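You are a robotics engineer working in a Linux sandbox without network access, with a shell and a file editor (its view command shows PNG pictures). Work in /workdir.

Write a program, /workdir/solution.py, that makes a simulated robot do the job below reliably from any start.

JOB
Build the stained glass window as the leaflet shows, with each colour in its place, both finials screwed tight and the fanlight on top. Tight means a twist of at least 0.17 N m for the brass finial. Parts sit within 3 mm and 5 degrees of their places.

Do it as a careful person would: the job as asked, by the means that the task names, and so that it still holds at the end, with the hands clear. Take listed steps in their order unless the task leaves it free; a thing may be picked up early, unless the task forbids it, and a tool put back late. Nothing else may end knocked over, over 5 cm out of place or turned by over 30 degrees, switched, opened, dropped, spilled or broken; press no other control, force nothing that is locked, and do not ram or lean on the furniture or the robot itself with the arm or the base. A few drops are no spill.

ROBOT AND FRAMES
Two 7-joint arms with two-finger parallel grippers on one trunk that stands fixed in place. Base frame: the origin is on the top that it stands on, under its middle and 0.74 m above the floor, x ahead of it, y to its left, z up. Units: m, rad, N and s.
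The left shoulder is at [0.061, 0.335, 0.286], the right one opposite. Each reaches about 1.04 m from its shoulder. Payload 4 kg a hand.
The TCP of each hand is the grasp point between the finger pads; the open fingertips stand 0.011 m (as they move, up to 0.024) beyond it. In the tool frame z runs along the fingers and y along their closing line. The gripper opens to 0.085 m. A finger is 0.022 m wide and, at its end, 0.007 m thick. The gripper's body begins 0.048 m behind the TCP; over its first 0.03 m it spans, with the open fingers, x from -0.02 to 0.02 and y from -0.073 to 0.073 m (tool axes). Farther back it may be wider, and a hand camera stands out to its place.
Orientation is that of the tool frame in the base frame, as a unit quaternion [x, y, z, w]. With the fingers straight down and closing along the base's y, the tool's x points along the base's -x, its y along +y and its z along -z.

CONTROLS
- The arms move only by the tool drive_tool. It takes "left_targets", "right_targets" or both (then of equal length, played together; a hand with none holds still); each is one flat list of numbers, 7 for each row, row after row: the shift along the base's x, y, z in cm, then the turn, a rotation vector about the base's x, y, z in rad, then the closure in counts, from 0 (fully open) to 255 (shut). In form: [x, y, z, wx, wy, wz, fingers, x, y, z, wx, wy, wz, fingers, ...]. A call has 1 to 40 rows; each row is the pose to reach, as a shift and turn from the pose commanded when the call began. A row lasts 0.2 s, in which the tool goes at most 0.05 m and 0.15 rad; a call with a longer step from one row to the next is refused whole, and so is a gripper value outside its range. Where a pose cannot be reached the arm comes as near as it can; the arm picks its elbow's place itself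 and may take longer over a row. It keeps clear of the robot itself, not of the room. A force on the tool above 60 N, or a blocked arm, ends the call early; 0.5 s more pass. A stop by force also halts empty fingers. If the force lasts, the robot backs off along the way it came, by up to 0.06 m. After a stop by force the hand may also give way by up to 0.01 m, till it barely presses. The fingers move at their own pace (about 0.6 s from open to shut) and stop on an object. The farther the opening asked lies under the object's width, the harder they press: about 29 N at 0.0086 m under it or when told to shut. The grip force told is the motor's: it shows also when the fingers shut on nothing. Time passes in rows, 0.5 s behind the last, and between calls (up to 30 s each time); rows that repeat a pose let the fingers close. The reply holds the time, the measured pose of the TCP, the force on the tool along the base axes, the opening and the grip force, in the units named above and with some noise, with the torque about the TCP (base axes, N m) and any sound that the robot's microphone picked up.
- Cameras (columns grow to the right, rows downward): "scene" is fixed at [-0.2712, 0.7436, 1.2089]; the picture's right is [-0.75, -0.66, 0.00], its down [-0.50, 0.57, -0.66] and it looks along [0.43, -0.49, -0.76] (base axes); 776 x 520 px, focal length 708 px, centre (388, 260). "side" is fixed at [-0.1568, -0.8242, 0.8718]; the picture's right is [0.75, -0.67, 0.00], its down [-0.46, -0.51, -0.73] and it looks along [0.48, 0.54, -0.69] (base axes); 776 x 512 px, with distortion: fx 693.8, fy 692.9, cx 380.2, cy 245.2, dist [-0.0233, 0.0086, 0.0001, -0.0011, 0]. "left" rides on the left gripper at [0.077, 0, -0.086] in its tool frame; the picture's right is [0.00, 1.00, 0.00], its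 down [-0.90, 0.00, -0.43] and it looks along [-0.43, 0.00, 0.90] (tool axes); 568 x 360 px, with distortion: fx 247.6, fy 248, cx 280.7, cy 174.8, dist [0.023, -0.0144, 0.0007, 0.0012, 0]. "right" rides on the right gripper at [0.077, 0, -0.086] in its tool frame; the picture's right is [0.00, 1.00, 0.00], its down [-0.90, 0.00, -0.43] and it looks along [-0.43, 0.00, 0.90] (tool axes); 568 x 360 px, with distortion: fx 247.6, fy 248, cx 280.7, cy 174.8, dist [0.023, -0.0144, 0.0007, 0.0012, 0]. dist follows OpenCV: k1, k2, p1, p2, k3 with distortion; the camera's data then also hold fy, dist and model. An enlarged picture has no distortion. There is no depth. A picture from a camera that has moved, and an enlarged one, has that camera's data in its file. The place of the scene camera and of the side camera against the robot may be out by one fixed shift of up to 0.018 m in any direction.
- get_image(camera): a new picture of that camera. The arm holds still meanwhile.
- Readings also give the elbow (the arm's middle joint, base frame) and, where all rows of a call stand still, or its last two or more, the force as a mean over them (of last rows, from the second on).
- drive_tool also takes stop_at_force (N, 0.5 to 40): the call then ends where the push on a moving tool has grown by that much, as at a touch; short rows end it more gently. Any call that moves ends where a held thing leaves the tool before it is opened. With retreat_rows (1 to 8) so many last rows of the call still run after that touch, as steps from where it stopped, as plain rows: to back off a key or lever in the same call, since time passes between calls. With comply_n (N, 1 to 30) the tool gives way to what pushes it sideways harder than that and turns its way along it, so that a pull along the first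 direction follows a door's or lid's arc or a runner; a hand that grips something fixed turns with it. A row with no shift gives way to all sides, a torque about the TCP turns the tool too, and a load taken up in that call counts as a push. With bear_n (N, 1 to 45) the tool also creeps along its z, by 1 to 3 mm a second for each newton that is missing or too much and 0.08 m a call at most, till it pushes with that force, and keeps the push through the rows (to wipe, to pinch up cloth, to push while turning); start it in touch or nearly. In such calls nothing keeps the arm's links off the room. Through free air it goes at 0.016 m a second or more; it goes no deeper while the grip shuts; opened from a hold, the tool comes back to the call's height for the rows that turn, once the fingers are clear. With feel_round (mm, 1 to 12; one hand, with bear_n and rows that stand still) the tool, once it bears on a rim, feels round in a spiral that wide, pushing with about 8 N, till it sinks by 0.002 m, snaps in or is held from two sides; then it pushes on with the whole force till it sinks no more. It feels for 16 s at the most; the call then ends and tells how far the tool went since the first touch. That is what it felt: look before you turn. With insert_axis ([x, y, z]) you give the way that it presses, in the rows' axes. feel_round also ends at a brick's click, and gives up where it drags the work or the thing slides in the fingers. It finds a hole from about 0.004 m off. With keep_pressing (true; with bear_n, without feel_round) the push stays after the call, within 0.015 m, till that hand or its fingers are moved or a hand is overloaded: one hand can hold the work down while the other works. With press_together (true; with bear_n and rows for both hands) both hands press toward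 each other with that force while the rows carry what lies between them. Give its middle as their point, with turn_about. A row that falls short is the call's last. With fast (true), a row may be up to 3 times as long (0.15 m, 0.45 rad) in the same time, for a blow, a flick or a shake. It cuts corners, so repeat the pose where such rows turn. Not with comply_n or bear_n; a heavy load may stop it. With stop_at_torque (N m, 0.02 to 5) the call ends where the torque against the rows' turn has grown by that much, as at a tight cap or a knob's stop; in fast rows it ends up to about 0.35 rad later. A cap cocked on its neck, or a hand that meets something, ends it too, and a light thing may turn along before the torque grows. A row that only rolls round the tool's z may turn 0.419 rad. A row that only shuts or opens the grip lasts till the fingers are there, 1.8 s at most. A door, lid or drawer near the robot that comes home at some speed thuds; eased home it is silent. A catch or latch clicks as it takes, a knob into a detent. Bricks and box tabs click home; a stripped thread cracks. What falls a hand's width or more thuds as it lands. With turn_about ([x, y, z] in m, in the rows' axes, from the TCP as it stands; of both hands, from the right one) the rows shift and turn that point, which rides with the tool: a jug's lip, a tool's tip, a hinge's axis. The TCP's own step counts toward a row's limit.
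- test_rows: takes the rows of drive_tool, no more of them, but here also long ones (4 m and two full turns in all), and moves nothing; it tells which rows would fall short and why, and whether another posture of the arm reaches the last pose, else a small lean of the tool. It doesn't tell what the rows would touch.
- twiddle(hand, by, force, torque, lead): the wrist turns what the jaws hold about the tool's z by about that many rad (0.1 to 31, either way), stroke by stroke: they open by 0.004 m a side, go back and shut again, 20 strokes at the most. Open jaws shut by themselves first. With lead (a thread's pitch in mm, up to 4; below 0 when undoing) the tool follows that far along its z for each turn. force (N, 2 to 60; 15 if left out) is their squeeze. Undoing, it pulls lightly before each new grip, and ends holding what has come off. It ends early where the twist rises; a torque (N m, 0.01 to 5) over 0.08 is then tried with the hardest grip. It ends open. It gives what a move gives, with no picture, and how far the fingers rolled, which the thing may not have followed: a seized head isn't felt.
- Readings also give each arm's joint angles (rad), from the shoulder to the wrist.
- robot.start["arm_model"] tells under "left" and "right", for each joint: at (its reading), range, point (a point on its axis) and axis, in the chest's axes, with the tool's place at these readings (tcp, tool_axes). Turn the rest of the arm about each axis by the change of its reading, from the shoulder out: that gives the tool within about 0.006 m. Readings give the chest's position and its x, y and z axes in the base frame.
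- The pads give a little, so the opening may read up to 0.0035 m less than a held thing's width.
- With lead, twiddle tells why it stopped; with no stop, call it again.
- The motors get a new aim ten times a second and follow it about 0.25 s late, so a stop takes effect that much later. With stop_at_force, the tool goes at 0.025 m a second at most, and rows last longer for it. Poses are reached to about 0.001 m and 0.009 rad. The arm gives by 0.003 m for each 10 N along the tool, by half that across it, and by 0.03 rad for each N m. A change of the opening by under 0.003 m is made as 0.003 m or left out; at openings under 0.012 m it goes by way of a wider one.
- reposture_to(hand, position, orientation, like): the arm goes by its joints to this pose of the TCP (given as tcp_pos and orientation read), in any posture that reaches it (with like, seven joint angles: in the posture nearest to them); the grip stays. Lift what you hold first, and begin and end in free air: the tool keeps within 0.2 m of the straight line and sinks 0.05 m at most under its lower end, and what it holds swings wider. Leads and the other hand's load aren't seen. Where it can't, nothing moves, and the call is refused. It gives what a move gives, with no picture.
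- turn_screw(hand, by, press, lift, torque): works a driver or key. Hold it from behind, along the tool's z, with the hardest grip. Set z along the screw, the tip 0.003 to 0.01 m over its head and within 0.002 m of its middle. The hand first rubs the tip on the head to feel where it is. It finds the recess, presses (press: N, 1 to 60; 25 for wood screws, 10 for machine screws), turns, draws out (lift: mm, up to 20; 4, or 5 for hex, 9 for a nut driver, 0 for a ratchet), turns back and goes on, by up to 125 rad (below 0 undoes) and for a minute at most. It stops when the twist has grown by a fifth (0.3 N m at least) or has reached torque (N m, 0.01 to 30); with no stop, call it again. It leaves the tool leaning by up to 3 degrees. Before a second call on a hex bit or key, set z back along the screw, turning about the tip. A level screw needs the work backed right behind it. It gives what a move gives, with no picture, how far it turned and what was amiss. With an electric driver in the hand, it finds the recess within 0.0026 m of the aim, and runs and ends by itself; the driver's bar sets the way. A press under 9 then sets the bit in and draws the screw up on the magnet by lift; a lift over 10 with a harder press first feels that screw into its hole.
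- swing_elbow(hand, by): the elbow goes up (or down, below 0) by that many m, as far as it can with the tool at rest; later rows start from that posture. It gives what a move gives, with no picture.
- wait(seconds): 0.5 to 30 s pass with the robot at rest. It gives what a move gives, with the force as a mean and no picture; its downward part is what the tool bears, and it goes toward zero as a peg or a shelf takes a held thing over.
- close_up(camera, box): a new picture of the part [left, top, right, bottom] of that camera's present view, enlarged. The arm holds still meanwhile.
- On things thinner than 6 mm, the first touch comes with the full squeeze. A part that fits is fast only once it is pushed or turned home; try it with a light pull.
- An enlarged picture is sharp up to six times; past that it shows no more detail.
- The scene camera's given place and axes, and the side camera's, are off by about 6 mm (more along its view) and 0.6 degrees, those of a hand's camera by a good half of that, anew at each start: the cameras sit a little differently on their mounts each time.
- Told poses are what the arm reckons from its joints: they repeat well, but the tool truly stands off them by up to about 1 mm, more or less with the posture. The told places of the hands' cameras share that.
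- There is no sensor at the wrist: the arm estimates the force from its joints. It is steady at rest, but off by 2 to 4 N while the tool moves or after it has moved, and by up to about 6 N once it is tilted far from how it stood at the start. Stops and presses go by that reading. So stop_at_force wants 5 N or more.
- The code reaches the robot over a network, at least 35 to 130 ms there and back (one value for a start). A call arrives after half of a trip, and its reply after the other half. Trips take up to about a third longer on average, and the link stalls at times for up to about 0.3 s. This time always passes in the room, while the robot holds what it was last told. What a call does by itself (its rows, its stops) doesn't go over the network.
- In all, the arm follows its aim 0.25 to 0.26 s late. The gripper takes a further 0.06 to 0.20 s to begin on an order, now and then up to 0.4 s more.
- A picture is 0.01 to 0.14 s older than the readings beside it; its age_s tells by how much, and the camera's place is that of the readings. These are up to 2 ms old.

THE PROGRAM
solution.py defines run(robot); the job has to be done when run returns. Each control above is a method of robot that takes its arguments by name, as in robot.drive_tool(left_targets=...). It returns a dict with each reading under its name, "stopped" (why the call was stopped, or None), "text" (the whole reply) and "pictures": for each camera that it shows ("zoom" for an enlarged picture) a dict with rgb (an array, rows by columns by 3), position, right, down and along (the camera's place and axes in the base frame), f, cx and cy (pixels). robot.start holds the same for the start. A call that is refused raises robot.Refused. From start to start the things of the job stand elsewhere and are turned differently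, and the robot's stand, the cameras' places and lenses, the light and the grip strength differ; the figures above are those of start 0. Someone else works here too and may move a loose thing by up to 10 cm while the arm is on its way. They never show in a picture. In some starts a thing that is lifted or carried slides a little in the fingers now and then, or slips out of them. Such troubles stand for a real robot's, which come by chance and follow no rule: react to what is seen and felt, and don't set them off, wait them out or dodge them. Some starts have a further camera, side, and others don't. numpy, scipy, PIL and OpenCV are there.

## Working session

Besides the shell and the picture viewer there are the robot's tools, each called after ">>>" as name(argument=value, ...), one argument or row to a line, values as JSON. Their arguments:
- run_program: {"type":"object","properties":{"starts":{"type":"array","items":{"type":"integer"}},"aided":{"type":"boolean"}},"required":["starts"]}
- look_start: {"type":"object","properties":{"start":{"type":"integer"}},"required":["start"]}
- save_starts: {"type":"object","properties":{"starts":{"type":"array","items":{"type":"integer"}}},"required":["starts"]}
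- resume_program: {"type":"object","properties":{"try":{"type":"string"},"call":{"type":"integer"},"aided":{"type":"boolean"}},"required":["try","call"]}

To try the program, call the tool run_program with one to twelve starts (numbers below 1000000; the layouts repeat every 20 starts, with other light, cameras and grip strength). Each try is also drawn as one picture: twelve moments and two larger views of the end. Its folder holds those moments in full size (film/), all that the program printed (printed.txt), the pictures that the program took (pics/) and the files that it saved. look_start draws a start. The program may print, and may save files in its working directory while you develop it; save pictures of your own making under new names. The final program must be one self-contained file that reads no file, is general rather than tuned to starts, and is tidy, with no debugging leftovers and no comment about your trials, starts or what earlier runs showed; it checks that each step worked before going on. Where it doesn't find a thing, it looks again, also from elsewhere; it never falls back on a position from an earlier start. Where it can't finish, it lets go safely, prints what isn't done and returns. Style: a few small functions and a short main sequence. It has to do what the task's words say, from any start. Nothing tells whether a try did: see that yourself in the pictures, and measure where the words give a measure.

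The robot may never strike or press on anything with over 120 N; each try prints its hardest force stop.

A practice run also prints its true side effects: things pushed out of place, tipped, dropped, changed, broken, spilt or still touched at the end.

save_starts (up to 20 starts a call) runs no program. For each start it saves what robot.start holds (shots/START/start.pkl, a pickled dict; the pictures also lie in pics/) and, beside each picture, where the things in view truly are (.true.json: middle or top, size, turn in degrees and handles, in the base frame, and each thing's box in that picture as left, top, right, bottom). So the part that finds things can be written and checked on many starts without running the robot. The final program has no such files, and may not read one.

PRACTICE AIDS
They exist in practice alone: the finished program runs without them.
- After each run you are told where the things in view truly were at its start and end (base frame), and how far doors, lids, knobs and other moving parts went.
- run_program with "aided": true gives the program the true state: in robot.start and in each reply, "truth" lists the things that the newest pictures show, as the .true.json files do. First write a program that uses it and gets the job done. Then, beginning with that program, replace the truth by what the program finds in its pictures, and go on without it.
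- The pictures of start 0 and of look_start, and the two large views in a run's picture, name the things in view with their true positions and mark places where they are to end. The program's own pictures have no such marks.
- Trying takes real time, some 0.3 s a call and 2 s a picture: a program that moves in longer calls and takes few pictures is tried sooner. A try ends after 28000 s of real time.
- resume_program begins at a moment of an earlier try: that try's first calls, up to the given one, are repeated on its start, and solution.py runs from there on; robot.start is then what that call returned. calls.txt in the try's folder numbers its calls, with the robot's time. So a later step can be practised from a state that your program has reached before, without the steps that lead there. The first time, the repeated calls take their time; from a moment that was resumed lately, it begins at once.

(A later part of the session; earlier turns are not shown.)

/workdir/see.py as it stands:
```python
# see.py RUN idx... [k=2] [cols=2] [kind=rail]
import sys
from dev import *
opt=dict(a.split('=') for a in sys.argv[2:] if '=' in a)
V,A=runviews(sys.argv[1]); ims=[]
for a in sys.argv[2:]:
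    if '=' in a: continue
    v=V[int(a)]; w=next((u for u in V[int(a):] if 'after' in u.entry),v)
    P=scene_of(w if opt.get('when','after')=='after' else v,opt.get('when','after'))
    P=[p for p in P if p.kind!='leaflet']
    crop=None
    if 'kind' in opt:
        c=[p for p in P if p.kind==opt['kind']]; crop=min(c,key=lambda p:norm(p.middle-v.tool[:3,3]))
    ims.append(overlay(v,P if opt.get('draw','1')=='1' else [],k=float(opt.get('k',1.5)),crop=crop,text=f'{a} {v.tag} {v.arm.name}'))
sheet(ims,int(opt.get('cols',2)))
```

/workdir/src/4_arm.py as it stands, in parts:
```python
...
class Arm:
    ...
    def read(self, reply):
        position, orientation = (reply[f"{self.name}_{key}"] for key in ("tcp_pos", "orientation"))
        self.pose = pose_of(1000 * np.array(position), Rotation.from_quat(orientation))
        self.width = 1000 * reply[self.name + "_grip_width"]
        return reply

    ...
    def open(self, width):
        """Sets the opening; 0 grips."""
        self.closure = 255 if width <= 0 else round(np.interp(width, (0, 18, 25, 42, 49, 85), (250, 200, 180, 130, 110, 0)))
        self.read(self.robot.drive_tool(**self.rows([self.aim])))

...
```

>>> run_program(
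  starts=[1,2,4,5,7,8],
)

```text
start 1: the program ran to its end; ended at 1711 s after 1165 calls; force stops 0; side effects: none; picture: runs/020_start1/film.png
truly, at the start (base frame, m): orosi window frame middle [0.38, -0.03, 0.103], turned -90.0 degrees; grooved bar middle [0.39, 0.32, 0.102], turned -90.0 degrees; grooved bar middle [0.39, 0.26, 0.102], turned -90.0 degrees; grooved bar middle [0.39, 0.2, 0.102], turned -90.0 degrees; red pane middle [0.405, -0.47, 0.033], turned -90.0 degrees; blue pane middle [0.405, -0.55, 0.033], turned -90.0 degrees; blue pane middle [0.48, -0.55, 0.033], turned -90.0 degrees; red pane middle [0.48, -0.39, 0.033], turned -90.0 degrees; yellow pane middle [0.33, -0.39, 0.033], turned -90.0 degrees; green pane middle [0.255, -0.47, 0.033], turned -90.0 degrees; green pane middle [0.33, -0.47, 0.033], turned -90.0 degrees; yellow pane middle [0.48, -0.47, 0.033], turned -90.0 degrees; blue pane middle [0.405, -0.39, 0.033], turned -90.0 degrees; red pane middle [0.255, -0.39, 0.033], turned -90.0 degrees; red pane middle [0.33, -0.55, 0.033], turned -90.0 degrees; blue pane middle [0.255, -0.55, 0.033], turned -90.0 degrees
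truly, at the end (base frame, m): orosi window frame middle [0.38, -0.03, 0.103], turned -90.0 degrees; grooved bar middle [0.38, -0.03, 0.099], turned -90.0 degrees; grooved bar middle [0.381, 0.031, 0.099], turned -90.0 degrees; grooved bar middle [0.38, -0.091, 0.099], turned -90.0 degrees; red pane middle [0.38, -0.06, 0.155], turned -89.0 degrees; blue pane middle [0.38, -0.06, 0.055], turned -89.0 degrees; blue pane middle [0.38, -0.122, 0.155], turned -90.0 degrees; red pane middle [0.38, -0.121, 0.055], turned -90.0 degrees; yellow pane middle [0.381, -0.121, 0.105], turned -90.0 degrees; green pane middle [0.38, -0.06, 0.105], turned -89.0 degrees; green pane middle [0.38, 0.001, 0.105], turned 89.0 degrees; yellow pane middle [0.381, 0.062, 0.105], turned -91.0 degrees; blue pane middle [0.381, 0.062, 0.155], turned -90.0 degrees; red pane middle [0.381, 0.001, 0.155], turned -91.0 degrees; red pane middle [0.381, 0.062, 0.055], turned -90.0 degrees; blue pane middle [0.38, 0.001, 0.055], turned -91.0 degrees

start 2: the program ran to its end; ended at 2206 s after 1558 calls; force stops 0; side effects: none; picture: runs/020_start2/film.png
truly, at the start (base frame, m): orosi window frame middle [0.393, 0.028, 0.103], turned -93.0 degrees; grooved bar middle [0.39, 0.37, 0.102], turned -90.0 degrees; grooved bar middle [0.39, 0.31, 0.102], turned -90.0 degrees; grooved bar middle [0.39, 0.25, 0.102], turned -90.0 degrees; red pane middle [0.405, -0.42, 0.033], turned -90.0 degrees; blue pane middle [0.405, -0.5, 0.033], turned -90.0 degrees; blue pane middle [0.48, -0.5, 0.033], turned -90.0 degrees; red pane middle [0.48, -0.34, 0.033], turned -90.0 degrees; yellow pane middle [0.33, -0.34, 0.033], turned -90.0 degrees; green pane middle [0.255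, -0.42, 0.033], turned -90.0 degrees; green pane middle [0.33, -0.42, 0.033], turned -90.0 degrees; yellow pane middle [0.48, -0.42, 0.033], turned -90.0 degrees; blue pane middle [0.405, -0.34, 0.033], turned -90.0 degrees; red pane middle [0.255, -0.34, 0.033], turned -90.0 degrees; red pane middle [0.33, -0.5, 0.033], turned -90.0 degrees; blue pane middle [0.255, -0.5, 0.033], turned -90.0 degrees
truly, at the end (base frame, m): orosi window frame middle [0.392, 0.028, 0.103], turned -93.0 degrees; grooved bar middle [0.392, 0.028, 0.099], turned -93.0 degrees; grooved bar middle [0.395, 0.089, 0.099], turned -93.0 degrees; grooved bar middle [0.39, -0.032, 0.099], turned -93.0 degrees; red pane middle [0.396, 0.12, 0.055], turned -93.0 degrees; blue pane middle [0.391, -0.002, 0.055], turned -93.0 degrees; blue pane middle [0.389, -0.063, 0.155], turned -93.0 degrees; red pane middle [0.392, -0.002, 0.155], turned -93.0 degrees; yellow pane middle [0.388, -0.063, 0.105], turned -92.0 degrees; green pane middle [0.394, 0.059, 0.105], turned -93.0 degrees; green pane middle [0.391, -0.002, 0.105], turned -92.0 degrees; yellow pane middle [0.397, 0.12, 0.105], turned -93.0 degrees; blue pane middle [0.397, 0.119, 0.155], turned -93.0 degrees; red pane middle [0.394, 0.058, 0.155], turned -93.0 degrees; red pane middle [0.388, -0.063, 0.055], turned -93.0 degrees; blue pane middle [0.393, 0.059, 0.055], turned -93.0 degrees

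start 4: the program ran to its end; ended at 1932 s after 1645 calls; force stops 0; side effects: none; picture: runs/020_start4/film.png
truly, at the start (base frame, m): orosi window frame middle [0.391, 0.025, 0.103], turned -89.0 degrees; grooved bar middle [0.39, 0.37, 0.102], turned -90.0 degrees; grooved bar middle [0.39, 0.31, 0.102], turned -90.0 degrees; grooved bar middle [0.39, 0.25, 0.102], turned -90.0 degrees; red pane middle [0.405, -0.42, 0.033], turned -90.0 degrees; blue pane middle [0.405, -0.5, 0.033], turned -90.0 degrees; blue pane middle [0.48, -0.5, 0.033], turned -90.0 degrees; red pane middle [0.48, -0.34, 0.033], turned -90.0 degrees; yellow pane middle [0.33, -0.34, 0.033], turned -90.0 degrees; green pane middle [0.255, -0.42, 0.033], turned -90.0 degrees; green pane middle [0.33, -0.42, 0.033], turned -90.0 degrees; yellow pane middle [0.48, -0.42, 0.033], turned -90.0 degrees; blue pane middle [0.405, -0.34, 0.033], turned -90.0 degrees; red pane middle [0.255, -0.34, 0.033], turned -90.0 degrees; red pane middle [0.33, -0.5, 0.033], turned -90.0 degrees; blue pane middle [0.254, -0.5, 0.033], turned -90.0 degrees
truly, at the end (base frame, m): orosi window frame middle [0.391, 0.025, 0.103], turned -89.0 degrees; grooved bar middle [0.389, 0.086, 0.099], turned -89.0 degrees; grooved bar middle [0.391, 0.025, 0.099], turned -89.0 degrees; grooved bar middle [0.392, -0.036, 0.099], turned -89.0 degrees; red pane middle [0.392, -0.006, 0.155], turned -89.0 degrees; blue pane middle [0.389, 0.117, 0.155], turned -89.0 degrees; blue pane middle [0.391, -0.005, 0.055], turned -89.0 degrees; red pane middle [0.389, 0.117, 0.055], turned -89.0 degrees; yellow pane middle [0.392, -0.066, 0.105], turned -89.0 degrees; green pane middle [0.39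, 0.055, 0.105], turned -89.0 degrees; green pane middle [0.392, -0.006, 0.105], turned -89.0 degrees; yellow pane middle [0.389, 0.116, 0.105], turned -88.0 degrees; blue pane middle [0.393, -0.067, 0.155], turned -89.0 degrees; red pane middle [0.39, 0.055, 0.155], turned -89.0 degrees; red pane middle [0.392, -0.066, 0.055], turned -89.0 degrees; blue pane middle [0.39, 0.055, 0.055], turned -89.0 degrees

start 5: the program ran to its end; ended at 2283 s after 3132 calls; force stops 0; side effects: or left is still touched; picture: runs/020_start5/film.png
truly, at the start (base frame, m): orosi window frame middle [0.38, 0.02, 0.103], turned -90.0 degrees; grooved bar middle [0.39, 0.37, 0.102], turned -90.0 degrees; grooved bar middle [0.39, 0.31, 0.102], turned -90.0 degrees; grooved bar middle [0.39, 0.25, 0.102], turned -90.0 degrees; red pane middle [0.405, -0.42, 0.033], turned -90.0 degrees; blue pane middle [0.405, -0.5, 0.033], turned -90.0 degrees; blue pane middle [0.48, -0.5, 0.033], turned -90.0 degrees; red pane middle [0.48, -0.34, 0.033], turned -90.0 degrees; yellow pane middle [0.33, -0.34, 0.033], turned -90.0 degrees; green pane middle [0.255, -0.42, 0.033], turned -90.0 degrees; green pane middle [0.33, -0.42, 0.033], turned -90.0 degrees; yellow pane middle [0.48, -0.42, 0.033], turned -90.0 degrees; blue pane middle [0.405, -0.34, 0.033], turned -90.0 degrees; red pane middle [0.255, -0.34, 0.033], turned -90.0 degrees; red pane middle [0.33, -0.5, 0.033], turned -90.0 degrees; blue pane middle [0.254, -0.5, 0.033], turned -90.0 degrees
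truly, at the end (base frame, m): orosi window frame middle [0.38, 0.02, 0.103], turned -90.0 degrees; grooved bar middle [0.38, 0.081, 0.099], turned -90.0 degrees; grooved bar middle [0.38, 0.02, 0.099], turned -90.0 degrees; grooved bar middle [0.38, -0.041, 0.099], turned -90.0 degrees; red pane middle [0.38, 0.112, 0.055], turned -90.0 degrees; blue pane middle [0.38, 0.111, 0.155], turned -91.0 degrees; blue pane middle [0.38, 0.05, 0.055], turned -90.0 degrees; red pane middle [0.381, -0.011, 0.155], turned -90.0 degrees; yellow pane middle [0.381, -0.072, 0.105], turned -90.0 degrees; green pane middle [0.38, 0.05, 0.105], turned -90.0 degrees; green pane middle [0.38, -0.011, 0.105], turned -90.0 degrees; yellow pane middle [0.38, 0.111, 0.105], turned -90.0 degrees; blue pane middle [0.38, -0.072, 0.155], turned -90.0 degrees; red pane middle [0.381, 0.05, 0.155], turned -90.0 degrees; red pane middle [0.38, -0.072, 0.055], turned -90.0 degrees; blue pane middle [0.38, -0.011, 0.055], turned -90.0 degrees

start 7: the program ran to its end; ended at 1489 s after 1293 calls; force stops 0; side effects: none; picture: runs/020_start7/film.png
truly, at the start (base frame, m): orosi window frame middle [0.28, 0.02, 0.103], turned -90.0 degrees; grooved bar middle [0.29, 0.37, 0.102], turned -90.0 degrees; grooved bar middle [0.29, 0.31, 0.102], turned -90.0 degrees; grooved bar middle [0.29, 0.25, 0.102], turned -90.0 degrees; red pane middle [0.316, -0.423, 0.033], turned -90.0 degrees; blue pane middle [0.317, -0.503, 0.033], turned -90.0 degrees; blue pane middle [0.392, -0.502, 0.033], turned -90.0 degrees; red pane middle [0.391, -0.342, 0.033], turned -90.0 degrees; yellow pane middle [0.241, -0.343, 0.033], turned -90.0 degrees; green pane middle [0.166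, -0.424, 0.033], turned -90.0 degrees; green pane middle [0.241, -0.423, 0.033], turned -90.0 degrees; yellow pane middle [0.391, -0.422, 0.033], turned -90.0 degrees; blue pane middle [0.316, -0.343, 0.033], turned -90.0 degrees; red pane middle [0.165, -0.344, 0.033], turned -90.0 degrees; red pane middle [0.242, -0.503, 0.033], turned -90.0 degrees; blue pane middle [0.167, -0.504, 0.033], turned -90.0 degrees
truly, at the end (base frame, m): orosi window frame middle [0.28, 0.02, 0.103], turned -90.0 degrees; grooved bar middle [0.28, 0.02, 0.1], turned -90.0 degrees; grooved bar middle [0.28, 0.08, 0.1], turned -90.0 degrees; grooved bar middle [0.28, -0.041, 0.1], turned -90.0 degrees; red pane middle [0.28, -0.011, 0.155], turned -90.0 degrees; blue pane middle [0.281, 0.05, 0.055], turned -90.0 degrees; blue pane middle [0.28, -0.011, 0.055], turned -90.0 degrees; red pane middle [0.28, 0.111, 0.055], turned -90.0 degrees; yellow pane middle [0.28, 0.11, 0.105], turned -90.0 degrees; green pane middle [0.281, 0.05, 0.105], turned -90.0 degrees; green pane middle [0.28, -0.011, 0.105], turned -90.0 degrees; yellow pane middle [0.28, -0.072, 0.105], turned -90.0 degrees; blue pane middle [0.28, -0.071, 0.155], turned -90.0 degrees; red pane middle [0.161, -0.344, 0.033], turned -89.0 degrees; red pane middle [0.28, -0.072, 0.055], turned -90.0 degrees; blue pane middle [0.163, -0.504, 0.033], turned -89.0 degrees

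start 8: the program ran to its end; ended at 1804 s after 1614 calls; force stops 0; side effects: none; picture: runs/020_start8/film.png
truly, at the start (base frame, m): orosi window frame middle [0.391, 0.026, 0.103], turned -91.0 degrees; grooved bar middle [0.39, 0.37, 0.102], turned -90.0 degrees; grooved bar middle [0.39, 0.31, 0.102], turned -90.0 degrees; grooved bar middle [0.39, 0.25, 0.102], turned -90.0 degrees; red pane middle [0.405, -0.42, 0.033], turned -90.0 degrees; blue pane middle [0.405, -0.5, 0.033], turned -90.0 degrees; blue pane middle [0.48, -0.5, 0.033], turned -90.0 degrees; red pane middle [0.48, -0.34, 0.033], turned -90.0 degrees; yellow pane middle [0.33, -0.34, 0.033], turned -90.0 degrees; green pane middle [0.255, -0.42, 0.033], turned -90.0 degrees; green pane middle [0.33, -0.42, 0.033], turned -90.0 degrees; yellow pane middle [0.48, -0.42, 0.033], turned -90.0 degrees; blue pane middle [0.405, -0.34, 0.033], turned -90.0 degrees; red pane middle [0.255, -0.34, 0.033], turned -90.0 degrees; red pane middle [0.33, -0.5, 0.033], turned -90.0 degrees; blue pane middle [0.254, -0.5, 0.033], turned -90.0 degrees
truly, at the end (base frame, m): orosi window frame middle [0.392, 0.026, 0.103], turned -91.0 degrees; grooved bar middle [0.393, 0.087, 0.099], turned -91.0 degrees; grooved bar middle [0.392, 0.026, 0.099], turned -91.0 degrees; grooved bar middle [0.391, -0.035, 0.099], turned -91.0 degrees; red pane middle [0.392, -0.005, 0.155], turned -91.0 degrees; blue pane middle [0.392, 0.057, 0.055], turned 89.0 degrees; blue pane middle [0.391, -0.005, 0.055], turned -91.0 degrees; red pane middle [0.39, -0.066, 0.055], turned -91.0 degrees; yellow pane middle [0.391, -0.066, 0.105], turned -91.0 degrees; green pane middle [0.393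, 0.056, 0.105], turned -91.0 degrees; green pane middle [0.392, -0.005, 0.105], turned -91.0 degrees; yellow pane middle [0.394, 0.117, 0.105], turned -91.0 degrees; blue pane middle [0.394, 0.117, 0.155], turned -91.0 degrees; red pane middle [0.393, 0.056, 0.155], turned -91.0 degrees; red pane middle [0.393, 0.117, 0.055], turned -91.0 degrees; blue pane middle [0.391, -0.066, 0.155], turned -91.0 degrees
```

```bash
cd /workdir; ./sm 020
```

```text
020_start1 t=1701 s7 ba ba ba pa pa pa pa pa pa pa pa pa pa pa pa ra:hand over ! ra:hand over ! ra:hand over ra2 fi:set down fi:set down fi1 fi:set down fi:set down fi2 snd-1.78 fa BUILT real 2955 MB 262 cpu 205
      #599 t=726 inspected rail q 0.91 moved [ 0.2 -0.8 -1.5] turned 3 3 up [ 0.08 1. -0.02] pics 106 108
      #600 t=726 pick left rail [463. 435. 11.] hand over approach [-0. 0. -1.] cam [-1. 0.08 0. ] goal [531. -19. 190.]
   !! the fingers can't get round the rail
      #680 t=831 inspected rail q 0.9 moved [ 0.5 -0.4 -2.9] turned 2 2 up [ 0.07 1. -0.01] pics 127 129
      #681 t=831 pick left rail [464. 435. 11.] hand over approach [ 0. -0. -1.] cam [-1. 0.07 -0. ] goal [530. -19. 190.]
   !! the fingers can't get round the rail
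020_start2 t=2206 ba ba ba3 pa pa pa ! pa pa pa pa pa pa pa pa pa ra4 fi:set down fi:set down fi fi:set down fi:set down fi1 snd-1.32 fa ! ! ! ! ! ! ! ! ! ! ! ! real 3406 MB 276 cpu 227
      #296 t=406 in [ 0.38 0.23 39.68]
      #301 t=410 NOT FILLED q 0.72
   !! the blue pane does not sit in its place
      #931 t=1494 in [-0.25 0.98 -0.24]
      #936 t=1498 NOT FILLED q 0.11
   !! the fanlight does not sit in its place
      #1000 t=1576 survey: frame [392.53 28.86 -2.72] leaflet [ 529.68 -416.26 -0.14] 0 loose of 1 pic 176
      #1000 t=1576 ==== place fanlight [ 0. 194.]
   !! no fanlight is found within reach
      #1062 t=1646 survey: frame [393.22 29.08 -2.43] leaflet [ 529.68 -416.26 -0.14] 0 loose of 1 pic 194
      #1062 t=1646 ==== place fanlight [ 0. 194.]
   !! no fanlight is found within reach
      #1124 t=1714 survey: frame [392.34 29.2 -2.5 ] leaflet [ 529.68 -416.26 -0.14] 0 loose of 1 pic 212
      #1124 t=1714 ==== place fanlight [ 0. 194.]
   !! no fanlight is found within reach
      #1186 t=1782 survey: frame [392.86 28.91 -2.51] leaflet [ 529.68 -416.26 -0.14] 0 loose of 1 pic 230
      #1186 t=1782 ==== place fanlight [ 0. 194.]
   !! no fanlight is found within reach
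      #1248 t=1854 survey: frame [392.27 28.9 -2.59] leaflet [ 529.68 -416.26 -0.14] 0 loose of 1 pic 248
      #1248 t=1854 ==== place fanlight [ 0. 194.]
   !! no fanlight is found within reach
      #1310 t=1923 survey: frame [392.6 28.92 -2.57] leaflet [ 529.68 -416.26 -0.14] 0 loose of 1 pic 266
      #1310 t=1923 ==== place fanlight [ 0. 194.]
   !! no fanlight is found within reach
      #1372 t=1992 survey: frame [392.69 29.16 -2.52] leaflet [ 529.68 -416.26 -0.14] 0 loose of 1 pic 284
      #1372 t=1992 ==== place fanlight [ 0. 194.]
   !! no fanlight is found within reach
      #1434 t=2064 survey: frame [392.45 29.12 -2.53] leaflet [ 529.68 -416.26 -0.14] 0 loose of 1 pic 302
      #1434 t=2064 ==== place fanlight [ 0. 194.]
   !! no fanlight is found within reach
      #1496 t=2134 survey: frame [392.72 29.01 -2.53] leaflet [ 529.68 -416.26 -0.14] 0 loose of 1 pic 320
      #1496 t=2134 ==== place fanlight [ 0. 194.]
   !! no fanlight is found within reach
      #1558 t=2206 survey: frame [392.49 29.15 -2.5 ] leaflet [ 529.68 -416.26 -0.14] 0 loose of 1 pic 338
      #1558 t=2206 ==== place fanlight [ 0. 194.]
   !! no fanlight is found within reach
   !! ENOUGH
020_start4 t=1925 ba ba s9 ba1 pa pa pa pa pa pa ! ! pa pa pa pa pa pa raX ra3 ! ! ! ! ! ! ! fi:set down fi ! ! ! ! real 3041 MB 257 cpu 263
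      #409 t=486 picked w=5.9
      #413 t=492 held q 0.22 moved [ 0.37 -0.1 0.39 -0.02 -0.07 0.13]
   !! the green pane sits askew in the fingers
      #501 t=600 picked w=5.9
      #505 t=605 held q 0.35 moved [ 0.39 -0.2 0.47 -0.04 -0.05 0.15]
   !! the green pane sits askew in the fingers
      #848 t=990 filled q 0.93
      #848 t=990 ==== place finial [-125. 194.]
   !! the left arm has no clear way
      #914 t=1058 finial [319. 349. 20.] up [-0.23 0.95 -0.2 ] 0.79
      #914 t=1058 ==== place finial [-125. 194.]
   !! the left arm has no clear way
      #978 t=1125 finial [319. 349. 21.] up [-0.21 0.95 -0.21] 0.8
      #978 t=1125 ==== place finial [-125. 194.]
   !! the left arm has no clear way
      #1042 t=1195 finial [319. 349. 20.] up [-0.23 0.96 -0.14] 0.82
      #1042 t=1195 ==== place finial [-125. 194.]
   !! the left arm has no clear way
      #1106 t=1270 finial [319. 349. 20.] up [-0.27 0.95 -0.17] 0.87
      #1106 t=1270 ==== place finial [-125. 194.]
   !! the left arm has no clear way
      #1181 t=1339 finial [320. 349. 20.] up [-0.23 0.95 -0.19] 0.79
      #1181 t=1339 ==== place finial [-125. 194.]
   !! the left arm has no clear way
      #1256 t=1407 finial [320. 350. 20.] up [-0.2 0.97 -0.17] 0.85
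      #1256 t=1407 ==== place finial [-125. 194.]
   !! the left arm has no clear way
      #1513 t=1785 filled q 0.65
      #1513 t=1785 ==== place finial [125. 194.]
   !! the left arm has no clear way
      #1579 t=1854 finial [268. 24. 11.] up [-0.76 -0.64 -0.07] 0.85
      #1579 t=1854 ==== place finial [125. 194.]
   !! the left arm has no clear way
      #1643 t=1925 finial [268. 24. 12.] up [-0.76 -0.63 -0.14] 0.81
      #1643 t=1925 ==== place finial [125. 194.]
   !! the left arm has no clear way
   !! ENOUGH
020_start5 t=2282 ba s6 ba ba pa pa pa pa pa pa pa pa pa pa pa pa ra1 fi1 fi:set down ! fi:set down ! fi:set down ! fi:set down ! fi:set down ! fi:set down ! fi:set down ! fi:set down ! fi:set down ! fi:set down ! fi:set down ! fi:set down ! ! real 3876 MB 264 cpu 368
      #696 t=966 inspected finial q 0.94 moved [-0.1 0.6 -1.2] turned 2 177 up [-0.26 -0.96 -0.05] pics 119 124
      #697 t=966 pick left finial [204. 375. 11.] set down approach [-0.15 -0.51 -0.85] cam [ 0.24 0.81 -0.53] goal [510. 80. 12.]
   !! the fingers can't get round the finial
      #787 t=1060 inspected finial q 0.94 moved [-0. 0.1 -0.1] turned 1 0 up [-0.26 -0.97 -0.02] pics 143 148
      #788 t=1060 pick left finial [205. 377. 13.] set down approach [-0.15 -0.54 -0.83] cam [ 0.22 0.8 -0.56] goal [510. 80. 12.]
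   !! the fingers can't get round the finial
      #914 t=1178 inspected finial q 0.97 moved [-0.1 0.2 -0.2] turned 1 0 up [-0.25 -0.97 -0. ] pics 167 172
      #951 t=1178 pick left finial [205. 376. 12.] set down approach [-0.18 -0.68 -0.71] cam [ 0.18 0.69 -0.7 ] goal [510. 80. 13.]
   !! the fingers can't get round the finial
      #1077 t=1282 inspected finial q 0.93 moved [0.1 0.3 0.2] turned 1 2 up [-0.27 -0.96 -0.04] pics 191 196
      #1114 t=1282 pick left finial [205. 377. 12.] set down approach [-0.2 -0.65 -0.74] cam [ 0.21 0.71 -0.68] goal [510. 80. 13.]
   !! the fingers can't get round the finial
      #1263 t=1386 drive_tool ['right hand out of reach, approached as far as the arm can: row 4 (row 4: joint 4 at its end (1 is at the shoulder); short by 0.025 m and 0.0 rad)']
      #1337 t=1393 pick right finial [204. 375. 11.] set down approach [ 0.02 0.07 -1. ] cam [0.26 0.96 0.07] goal [510. -40. 13.]
   !! the fingers can't get round the finial
      #1499 t=1514 drive_tool ['right hand out of reach, approached as far as the arm can: row 3 (row 3: joint 4 at its end (1 is at the shoulder); short by 0.013 m and 0.0 rad)']
      #1573 t=1520 pick right finial [205. 377. 13.] set down approach [ 0.01 0.04 -1. ] cam [0.24 0.97 0.04] goal [510. -40. 13.]
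   !! the fingers can't get round the finial
      #1754 t=1642 inspected finial q 0.94 moved [-0.2 0.1 -0. ] turned 0 179 up [-0.26 -0.96 -0.01] pics 258 263
      #1846 t=1656 pick left finial [205. 377. 13.] set down approach [-0.15 -0.54 -0.83] cam [ 0.22 0.8 -0.56] goal [510. 80. 13.]
   !! the fingers can't get round the finial
      #2027 t=1764 inspected finial q 0.94 moved [-0. 0.1 -0. ] turned 0 0 up [-0.26 -0.96 -0.01] pics 282 287
      #2119 t=1778 pick left finial [205. 377. 13.] set down approach [-0.15 -0.54 -0.83] cam [ 0.22 0.8 -0.56] goal [510. 80. 13.]
   !! the fingers can't get round the finial
      #2233 t=1864 inspected finial q 0.96 moved [ 0.6 0.9 -0.8] turned 13 2 up [-0.26 -0.96 -0.04] pics 306 308
      #2325 t=1878 pick left finial [205. 377. 12.] set down approach [-0.15 -0.52 -0.84] cam [ 0.24 0.81 -0.54] goal [510. 80. 14.]
   !! the fingers can't get round the finial
      #2490 t=2002 inspected finial q 0.9 moved [-0.7 1.3 -1. ] turned 3 176 up [-0.25 -0.97 0. ] pics 327 332
      #2582 t=2020 pick left finial [205. 376. 13.] set down approach [-0.14 -0.56 -0.82] cam [ 0.2 0.79 -0.58] goal [510. 80. 14.]
   !! the fingers can't get round the finial
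      #2763 t=2131 inspected finial q 0.92 moved [0. 0.1 0. ] turned 1 1 up [-0.27 -0.96 -0.04] pics 351 356
      #2855 t=2145 pick left finial [204. 377. 12.] set down approach [-0.16 -0.51 -0.85] cam [ 0.25 0.81 -0.53] goal [510. 80. 14.]
   !! the fingers can't get round the finial
      #3036 t=2260 inspected finial q 0.93 moved [0.1 0. 0.1] turned 2 179 up [-0.25 -0.97 -0.01] pics 375 380
      #3128 t=2274 pick left finial [205. 377. 13.] set down approach [-0.14 -0.55 -0.82] cam [ 0.21 0.8 -0.57] goal [510. 80. 14.]
   !! the fingers can't get round the finial
   !! ENOUGH
020_start7 t=1489 ba ba s7 ba pa pa pa pa pa ! pa pa ! ! s8 pa pa pa ! ! ! ! ! ! ! ! ! ! real 2259 MB 269 cpu 284
      #366 t=434 picked w=6.0
      #370 t=438 held q 0.28 moved [-0.49 0.03 2.11 0.01 0.13 -0.18]
   !! the green pane sits askew in the fingers
      #534 t=624 drive_tool ['right hand out of reach, approached as far as the arm can: row 1 (row 1: joint 1, 7 at its end (1 is at the shoulder); short by 0.011 m and 0.0 rad)']
      #535 t=624 drive_tool ['right hand out of reach, approached as far as the arm can: row 1 (row 1: joint 1, 7 at its end (1 is at the shoulder); short by 0.009 m and 0.017 rad)'
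   !! the right arm was held up on its way
      #623 t=740 picked w=6.0
      #628 t=746 held q 0.28 moved [ 0.04 -0.01 1.72 -0. -0.01 0.02]
   !! the yellow pane sits askew in the fingers
      #795 t=929 filled q 0.75
      #795 t=929 ==== place red pane [ 30.25 130. ]
   !! no red pane is found within reach
      #859 t=1001 finial [219. 370. 19.] up [ 0.82 -0.57 -0.01] 0.85
      #859 t=1001 ==== place red pane [ 30.25 130. ]
   !! no red pane is found within reach
      #921 t=1072 finial [219. 369. 19.] up [ 0.8 -0.59 0.01] 0.88
      #921 t=1072 ==== place red pane [ 30.25 130. ]
   !! no red pane is found within reach
      #983 t=1144 finial [219. 370. 20.] up [ 0.82 -0.56 -0.07] 0.82
      #983 t=1144 ==== place red pane [ 30.25 130. ]
   !! no red pane is found within reach
      #1045 t=1213 finial [219. 369. 21.] up [ 0.82 -0.58 -0.03] 0.82
      #1045 t=1213 ==== place red pane [ 30.25 130. ]
   !! no red pane is found within reach
      #1107 t=1281 finial [219. 370. 21.] up [ 0.8 -0.6 0.01] 0.83
      #1107 t=1281 ==== place red pane [ 30.25 130. ]
   !! no red pane is found within reach
      #1169 t=1354 finial [219. 369. 20.] up [ 0.83 -0.56 -0.01] 0.8
      #1169 t=1354 ==== place red pane [ 30.25 130. ]
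   !! no red pane is found within reach
      #1231 t=1421 finial [219. 370. 19.] up [ 0.82 -0.58 -0.03] 0.86
      #1231 t=1421 ==== place red pane [ 30.25 130. ]
   !! no red pane is found within reach
      #1293 t=1489 finial [219. 369. 21.] up [ 0.81 -0.57 0.15] 0.83
      #1293 t=1489 ==== place red pane [ 30.25 130. ]
   !! no red pane is found within reach
   !! ENOUGH
020_start8 t=1795 ba s7 ba s12 ba ! pa pa pa pa pa pa ! ! pa pa ! pa pa pa pa ra fi fi:set down fi snd0.07 fa BUILT real 3298 MB 262 cpu 255
      #202 t=284 picked w=6.1
      #205 t=287 held q 0.34 moved [ 0.14 0.05 0.31 0.02 -0.02 0.05]
   !! the red pane sits askew in the fingers
      #495 t=619 picked w=6.1
      #499 t=624 held q 0.4 moved [ 0.04 0.03 -0.56 0.01 0. 0.02]
   !! the green pane sits askew in the fingers
      #587 t=742 picked w=6.1
      #591 t=748 held q 0.34 moved [ 0.25 -0.02 0.31 -0. -0.04 0.1 ]
   !! the green pane sits askew in the fingers
      #785 t=958 picked w=6.1
      #788 t=961 held q 0.37 moved [ 0.29 0.04 -0.24 0.01 -0.08 0.1 ]
   !! the blue pane sits askew in the fingers
```

```bash
cd /workdir && python3 - <<'EOF'
s=open('sm').read()
s=s.replace("""            out+=['      '+k[:175]""","""            said[l]=said.get(l,0)+1
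            if said[l]>2: keep=[]; seq.append('!'); continue
            out+=['      '+k[:175]""").replace("seq=[];out=[]","said={};seq=[];out=[]")
open('sm','w').write(s)
EOF
sed -n '600,606p' runs/020_start1/calls.txt | cut -c1-200; grep -A3 "^#600 \|^#681 " runs/020_start1/printed.txt | cut -c1-150; sed -n '697,704p' runs/020_start5/calls.txt | cut -c1-200;  grep -A2 "^#697 \|^#1337 .*pick" runs/020_start5/printed.txt | cut -c1-150; ./py see.py 020_start1 106 108 k=1.3 cols=2; cp tmp/a.png tmp/b.png; ./py see.py 020_start5 122 123 124 k=1.1 cols=3; python3 -c "
import cv2,numpy as np
a,b=cv2.imread('tmp/a.png'),cv2.imread('tmp/b.png'); w=max(a.shape[1],b.shape[1])
cv2.imwrite('tmp/a.png',np.vstack([np.pad(x,((0,0),(0,w-x.shape[1]),(0,0))) for x in (b,a)]))"
```

```text
600 726.5 s test_rows
601 727.3 s drive_tool
602 727.4 s test_rows
603 728.1 s drive_tool
604 731.8 s drive_tool
605 732.5 s drive_tool
606 735.9 s drive_tool
#600 t=726 pick left rail [463. 435.  11.] hand over approach [-0.  0. -1.] cam [-1.    0.08  0.  ] goal [531. -19. 190.]
#604 t=732     drive_tool stopped in row 2 (left hand): the force on the tool changed by as much []
the fingers can't get round the rail
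#668 t=809 sits in survey rail False 0.16
--
#681 t=831 pick left rail [464. 435.  11.] hand over approach [ 0. -0. -1.] cam [-1.    0.07 -0.  ] goal [530. -19. 190.]
#685 t=838     drive_tool stopped in row 2 (left hand): the force on the tool changed by as much []
the fingers can't get round the rail
#749 t=919 sits in survey rail False 0.16
697 967.4 s test_rows
698 968.2 s drive_tool
699 968.2 s test_rows
700 969.0 s drive_tool
701 972.4 s drive_tool
702 973.1 s drive_tool
703 975.7 s drive_tool
704 980.4 s reposture_to
#697 t=966 pick left finial [204. 375.  11.] set down approach [-0.15 -0.51 -0.85] cam [ 0.24  0.81 -0.53] goal [510.  80.  12.]
#701 t=972     drive_tool stopped in row 2 (left hand): the force on the tool changed by as much []
the fingers can't get round the finial
--
#1337 t=1393 pick right finial [204. 375.  11.] set down approach [ 0.02  0.07 -1.  ] cam [0.26 0.96 0.07] goal [510. -40.  13.]
#1341 t=1409     drive_tool stopped in row 2 (right hand): the force on the tool changed by as muc []
the fingers can't get round the finial
```

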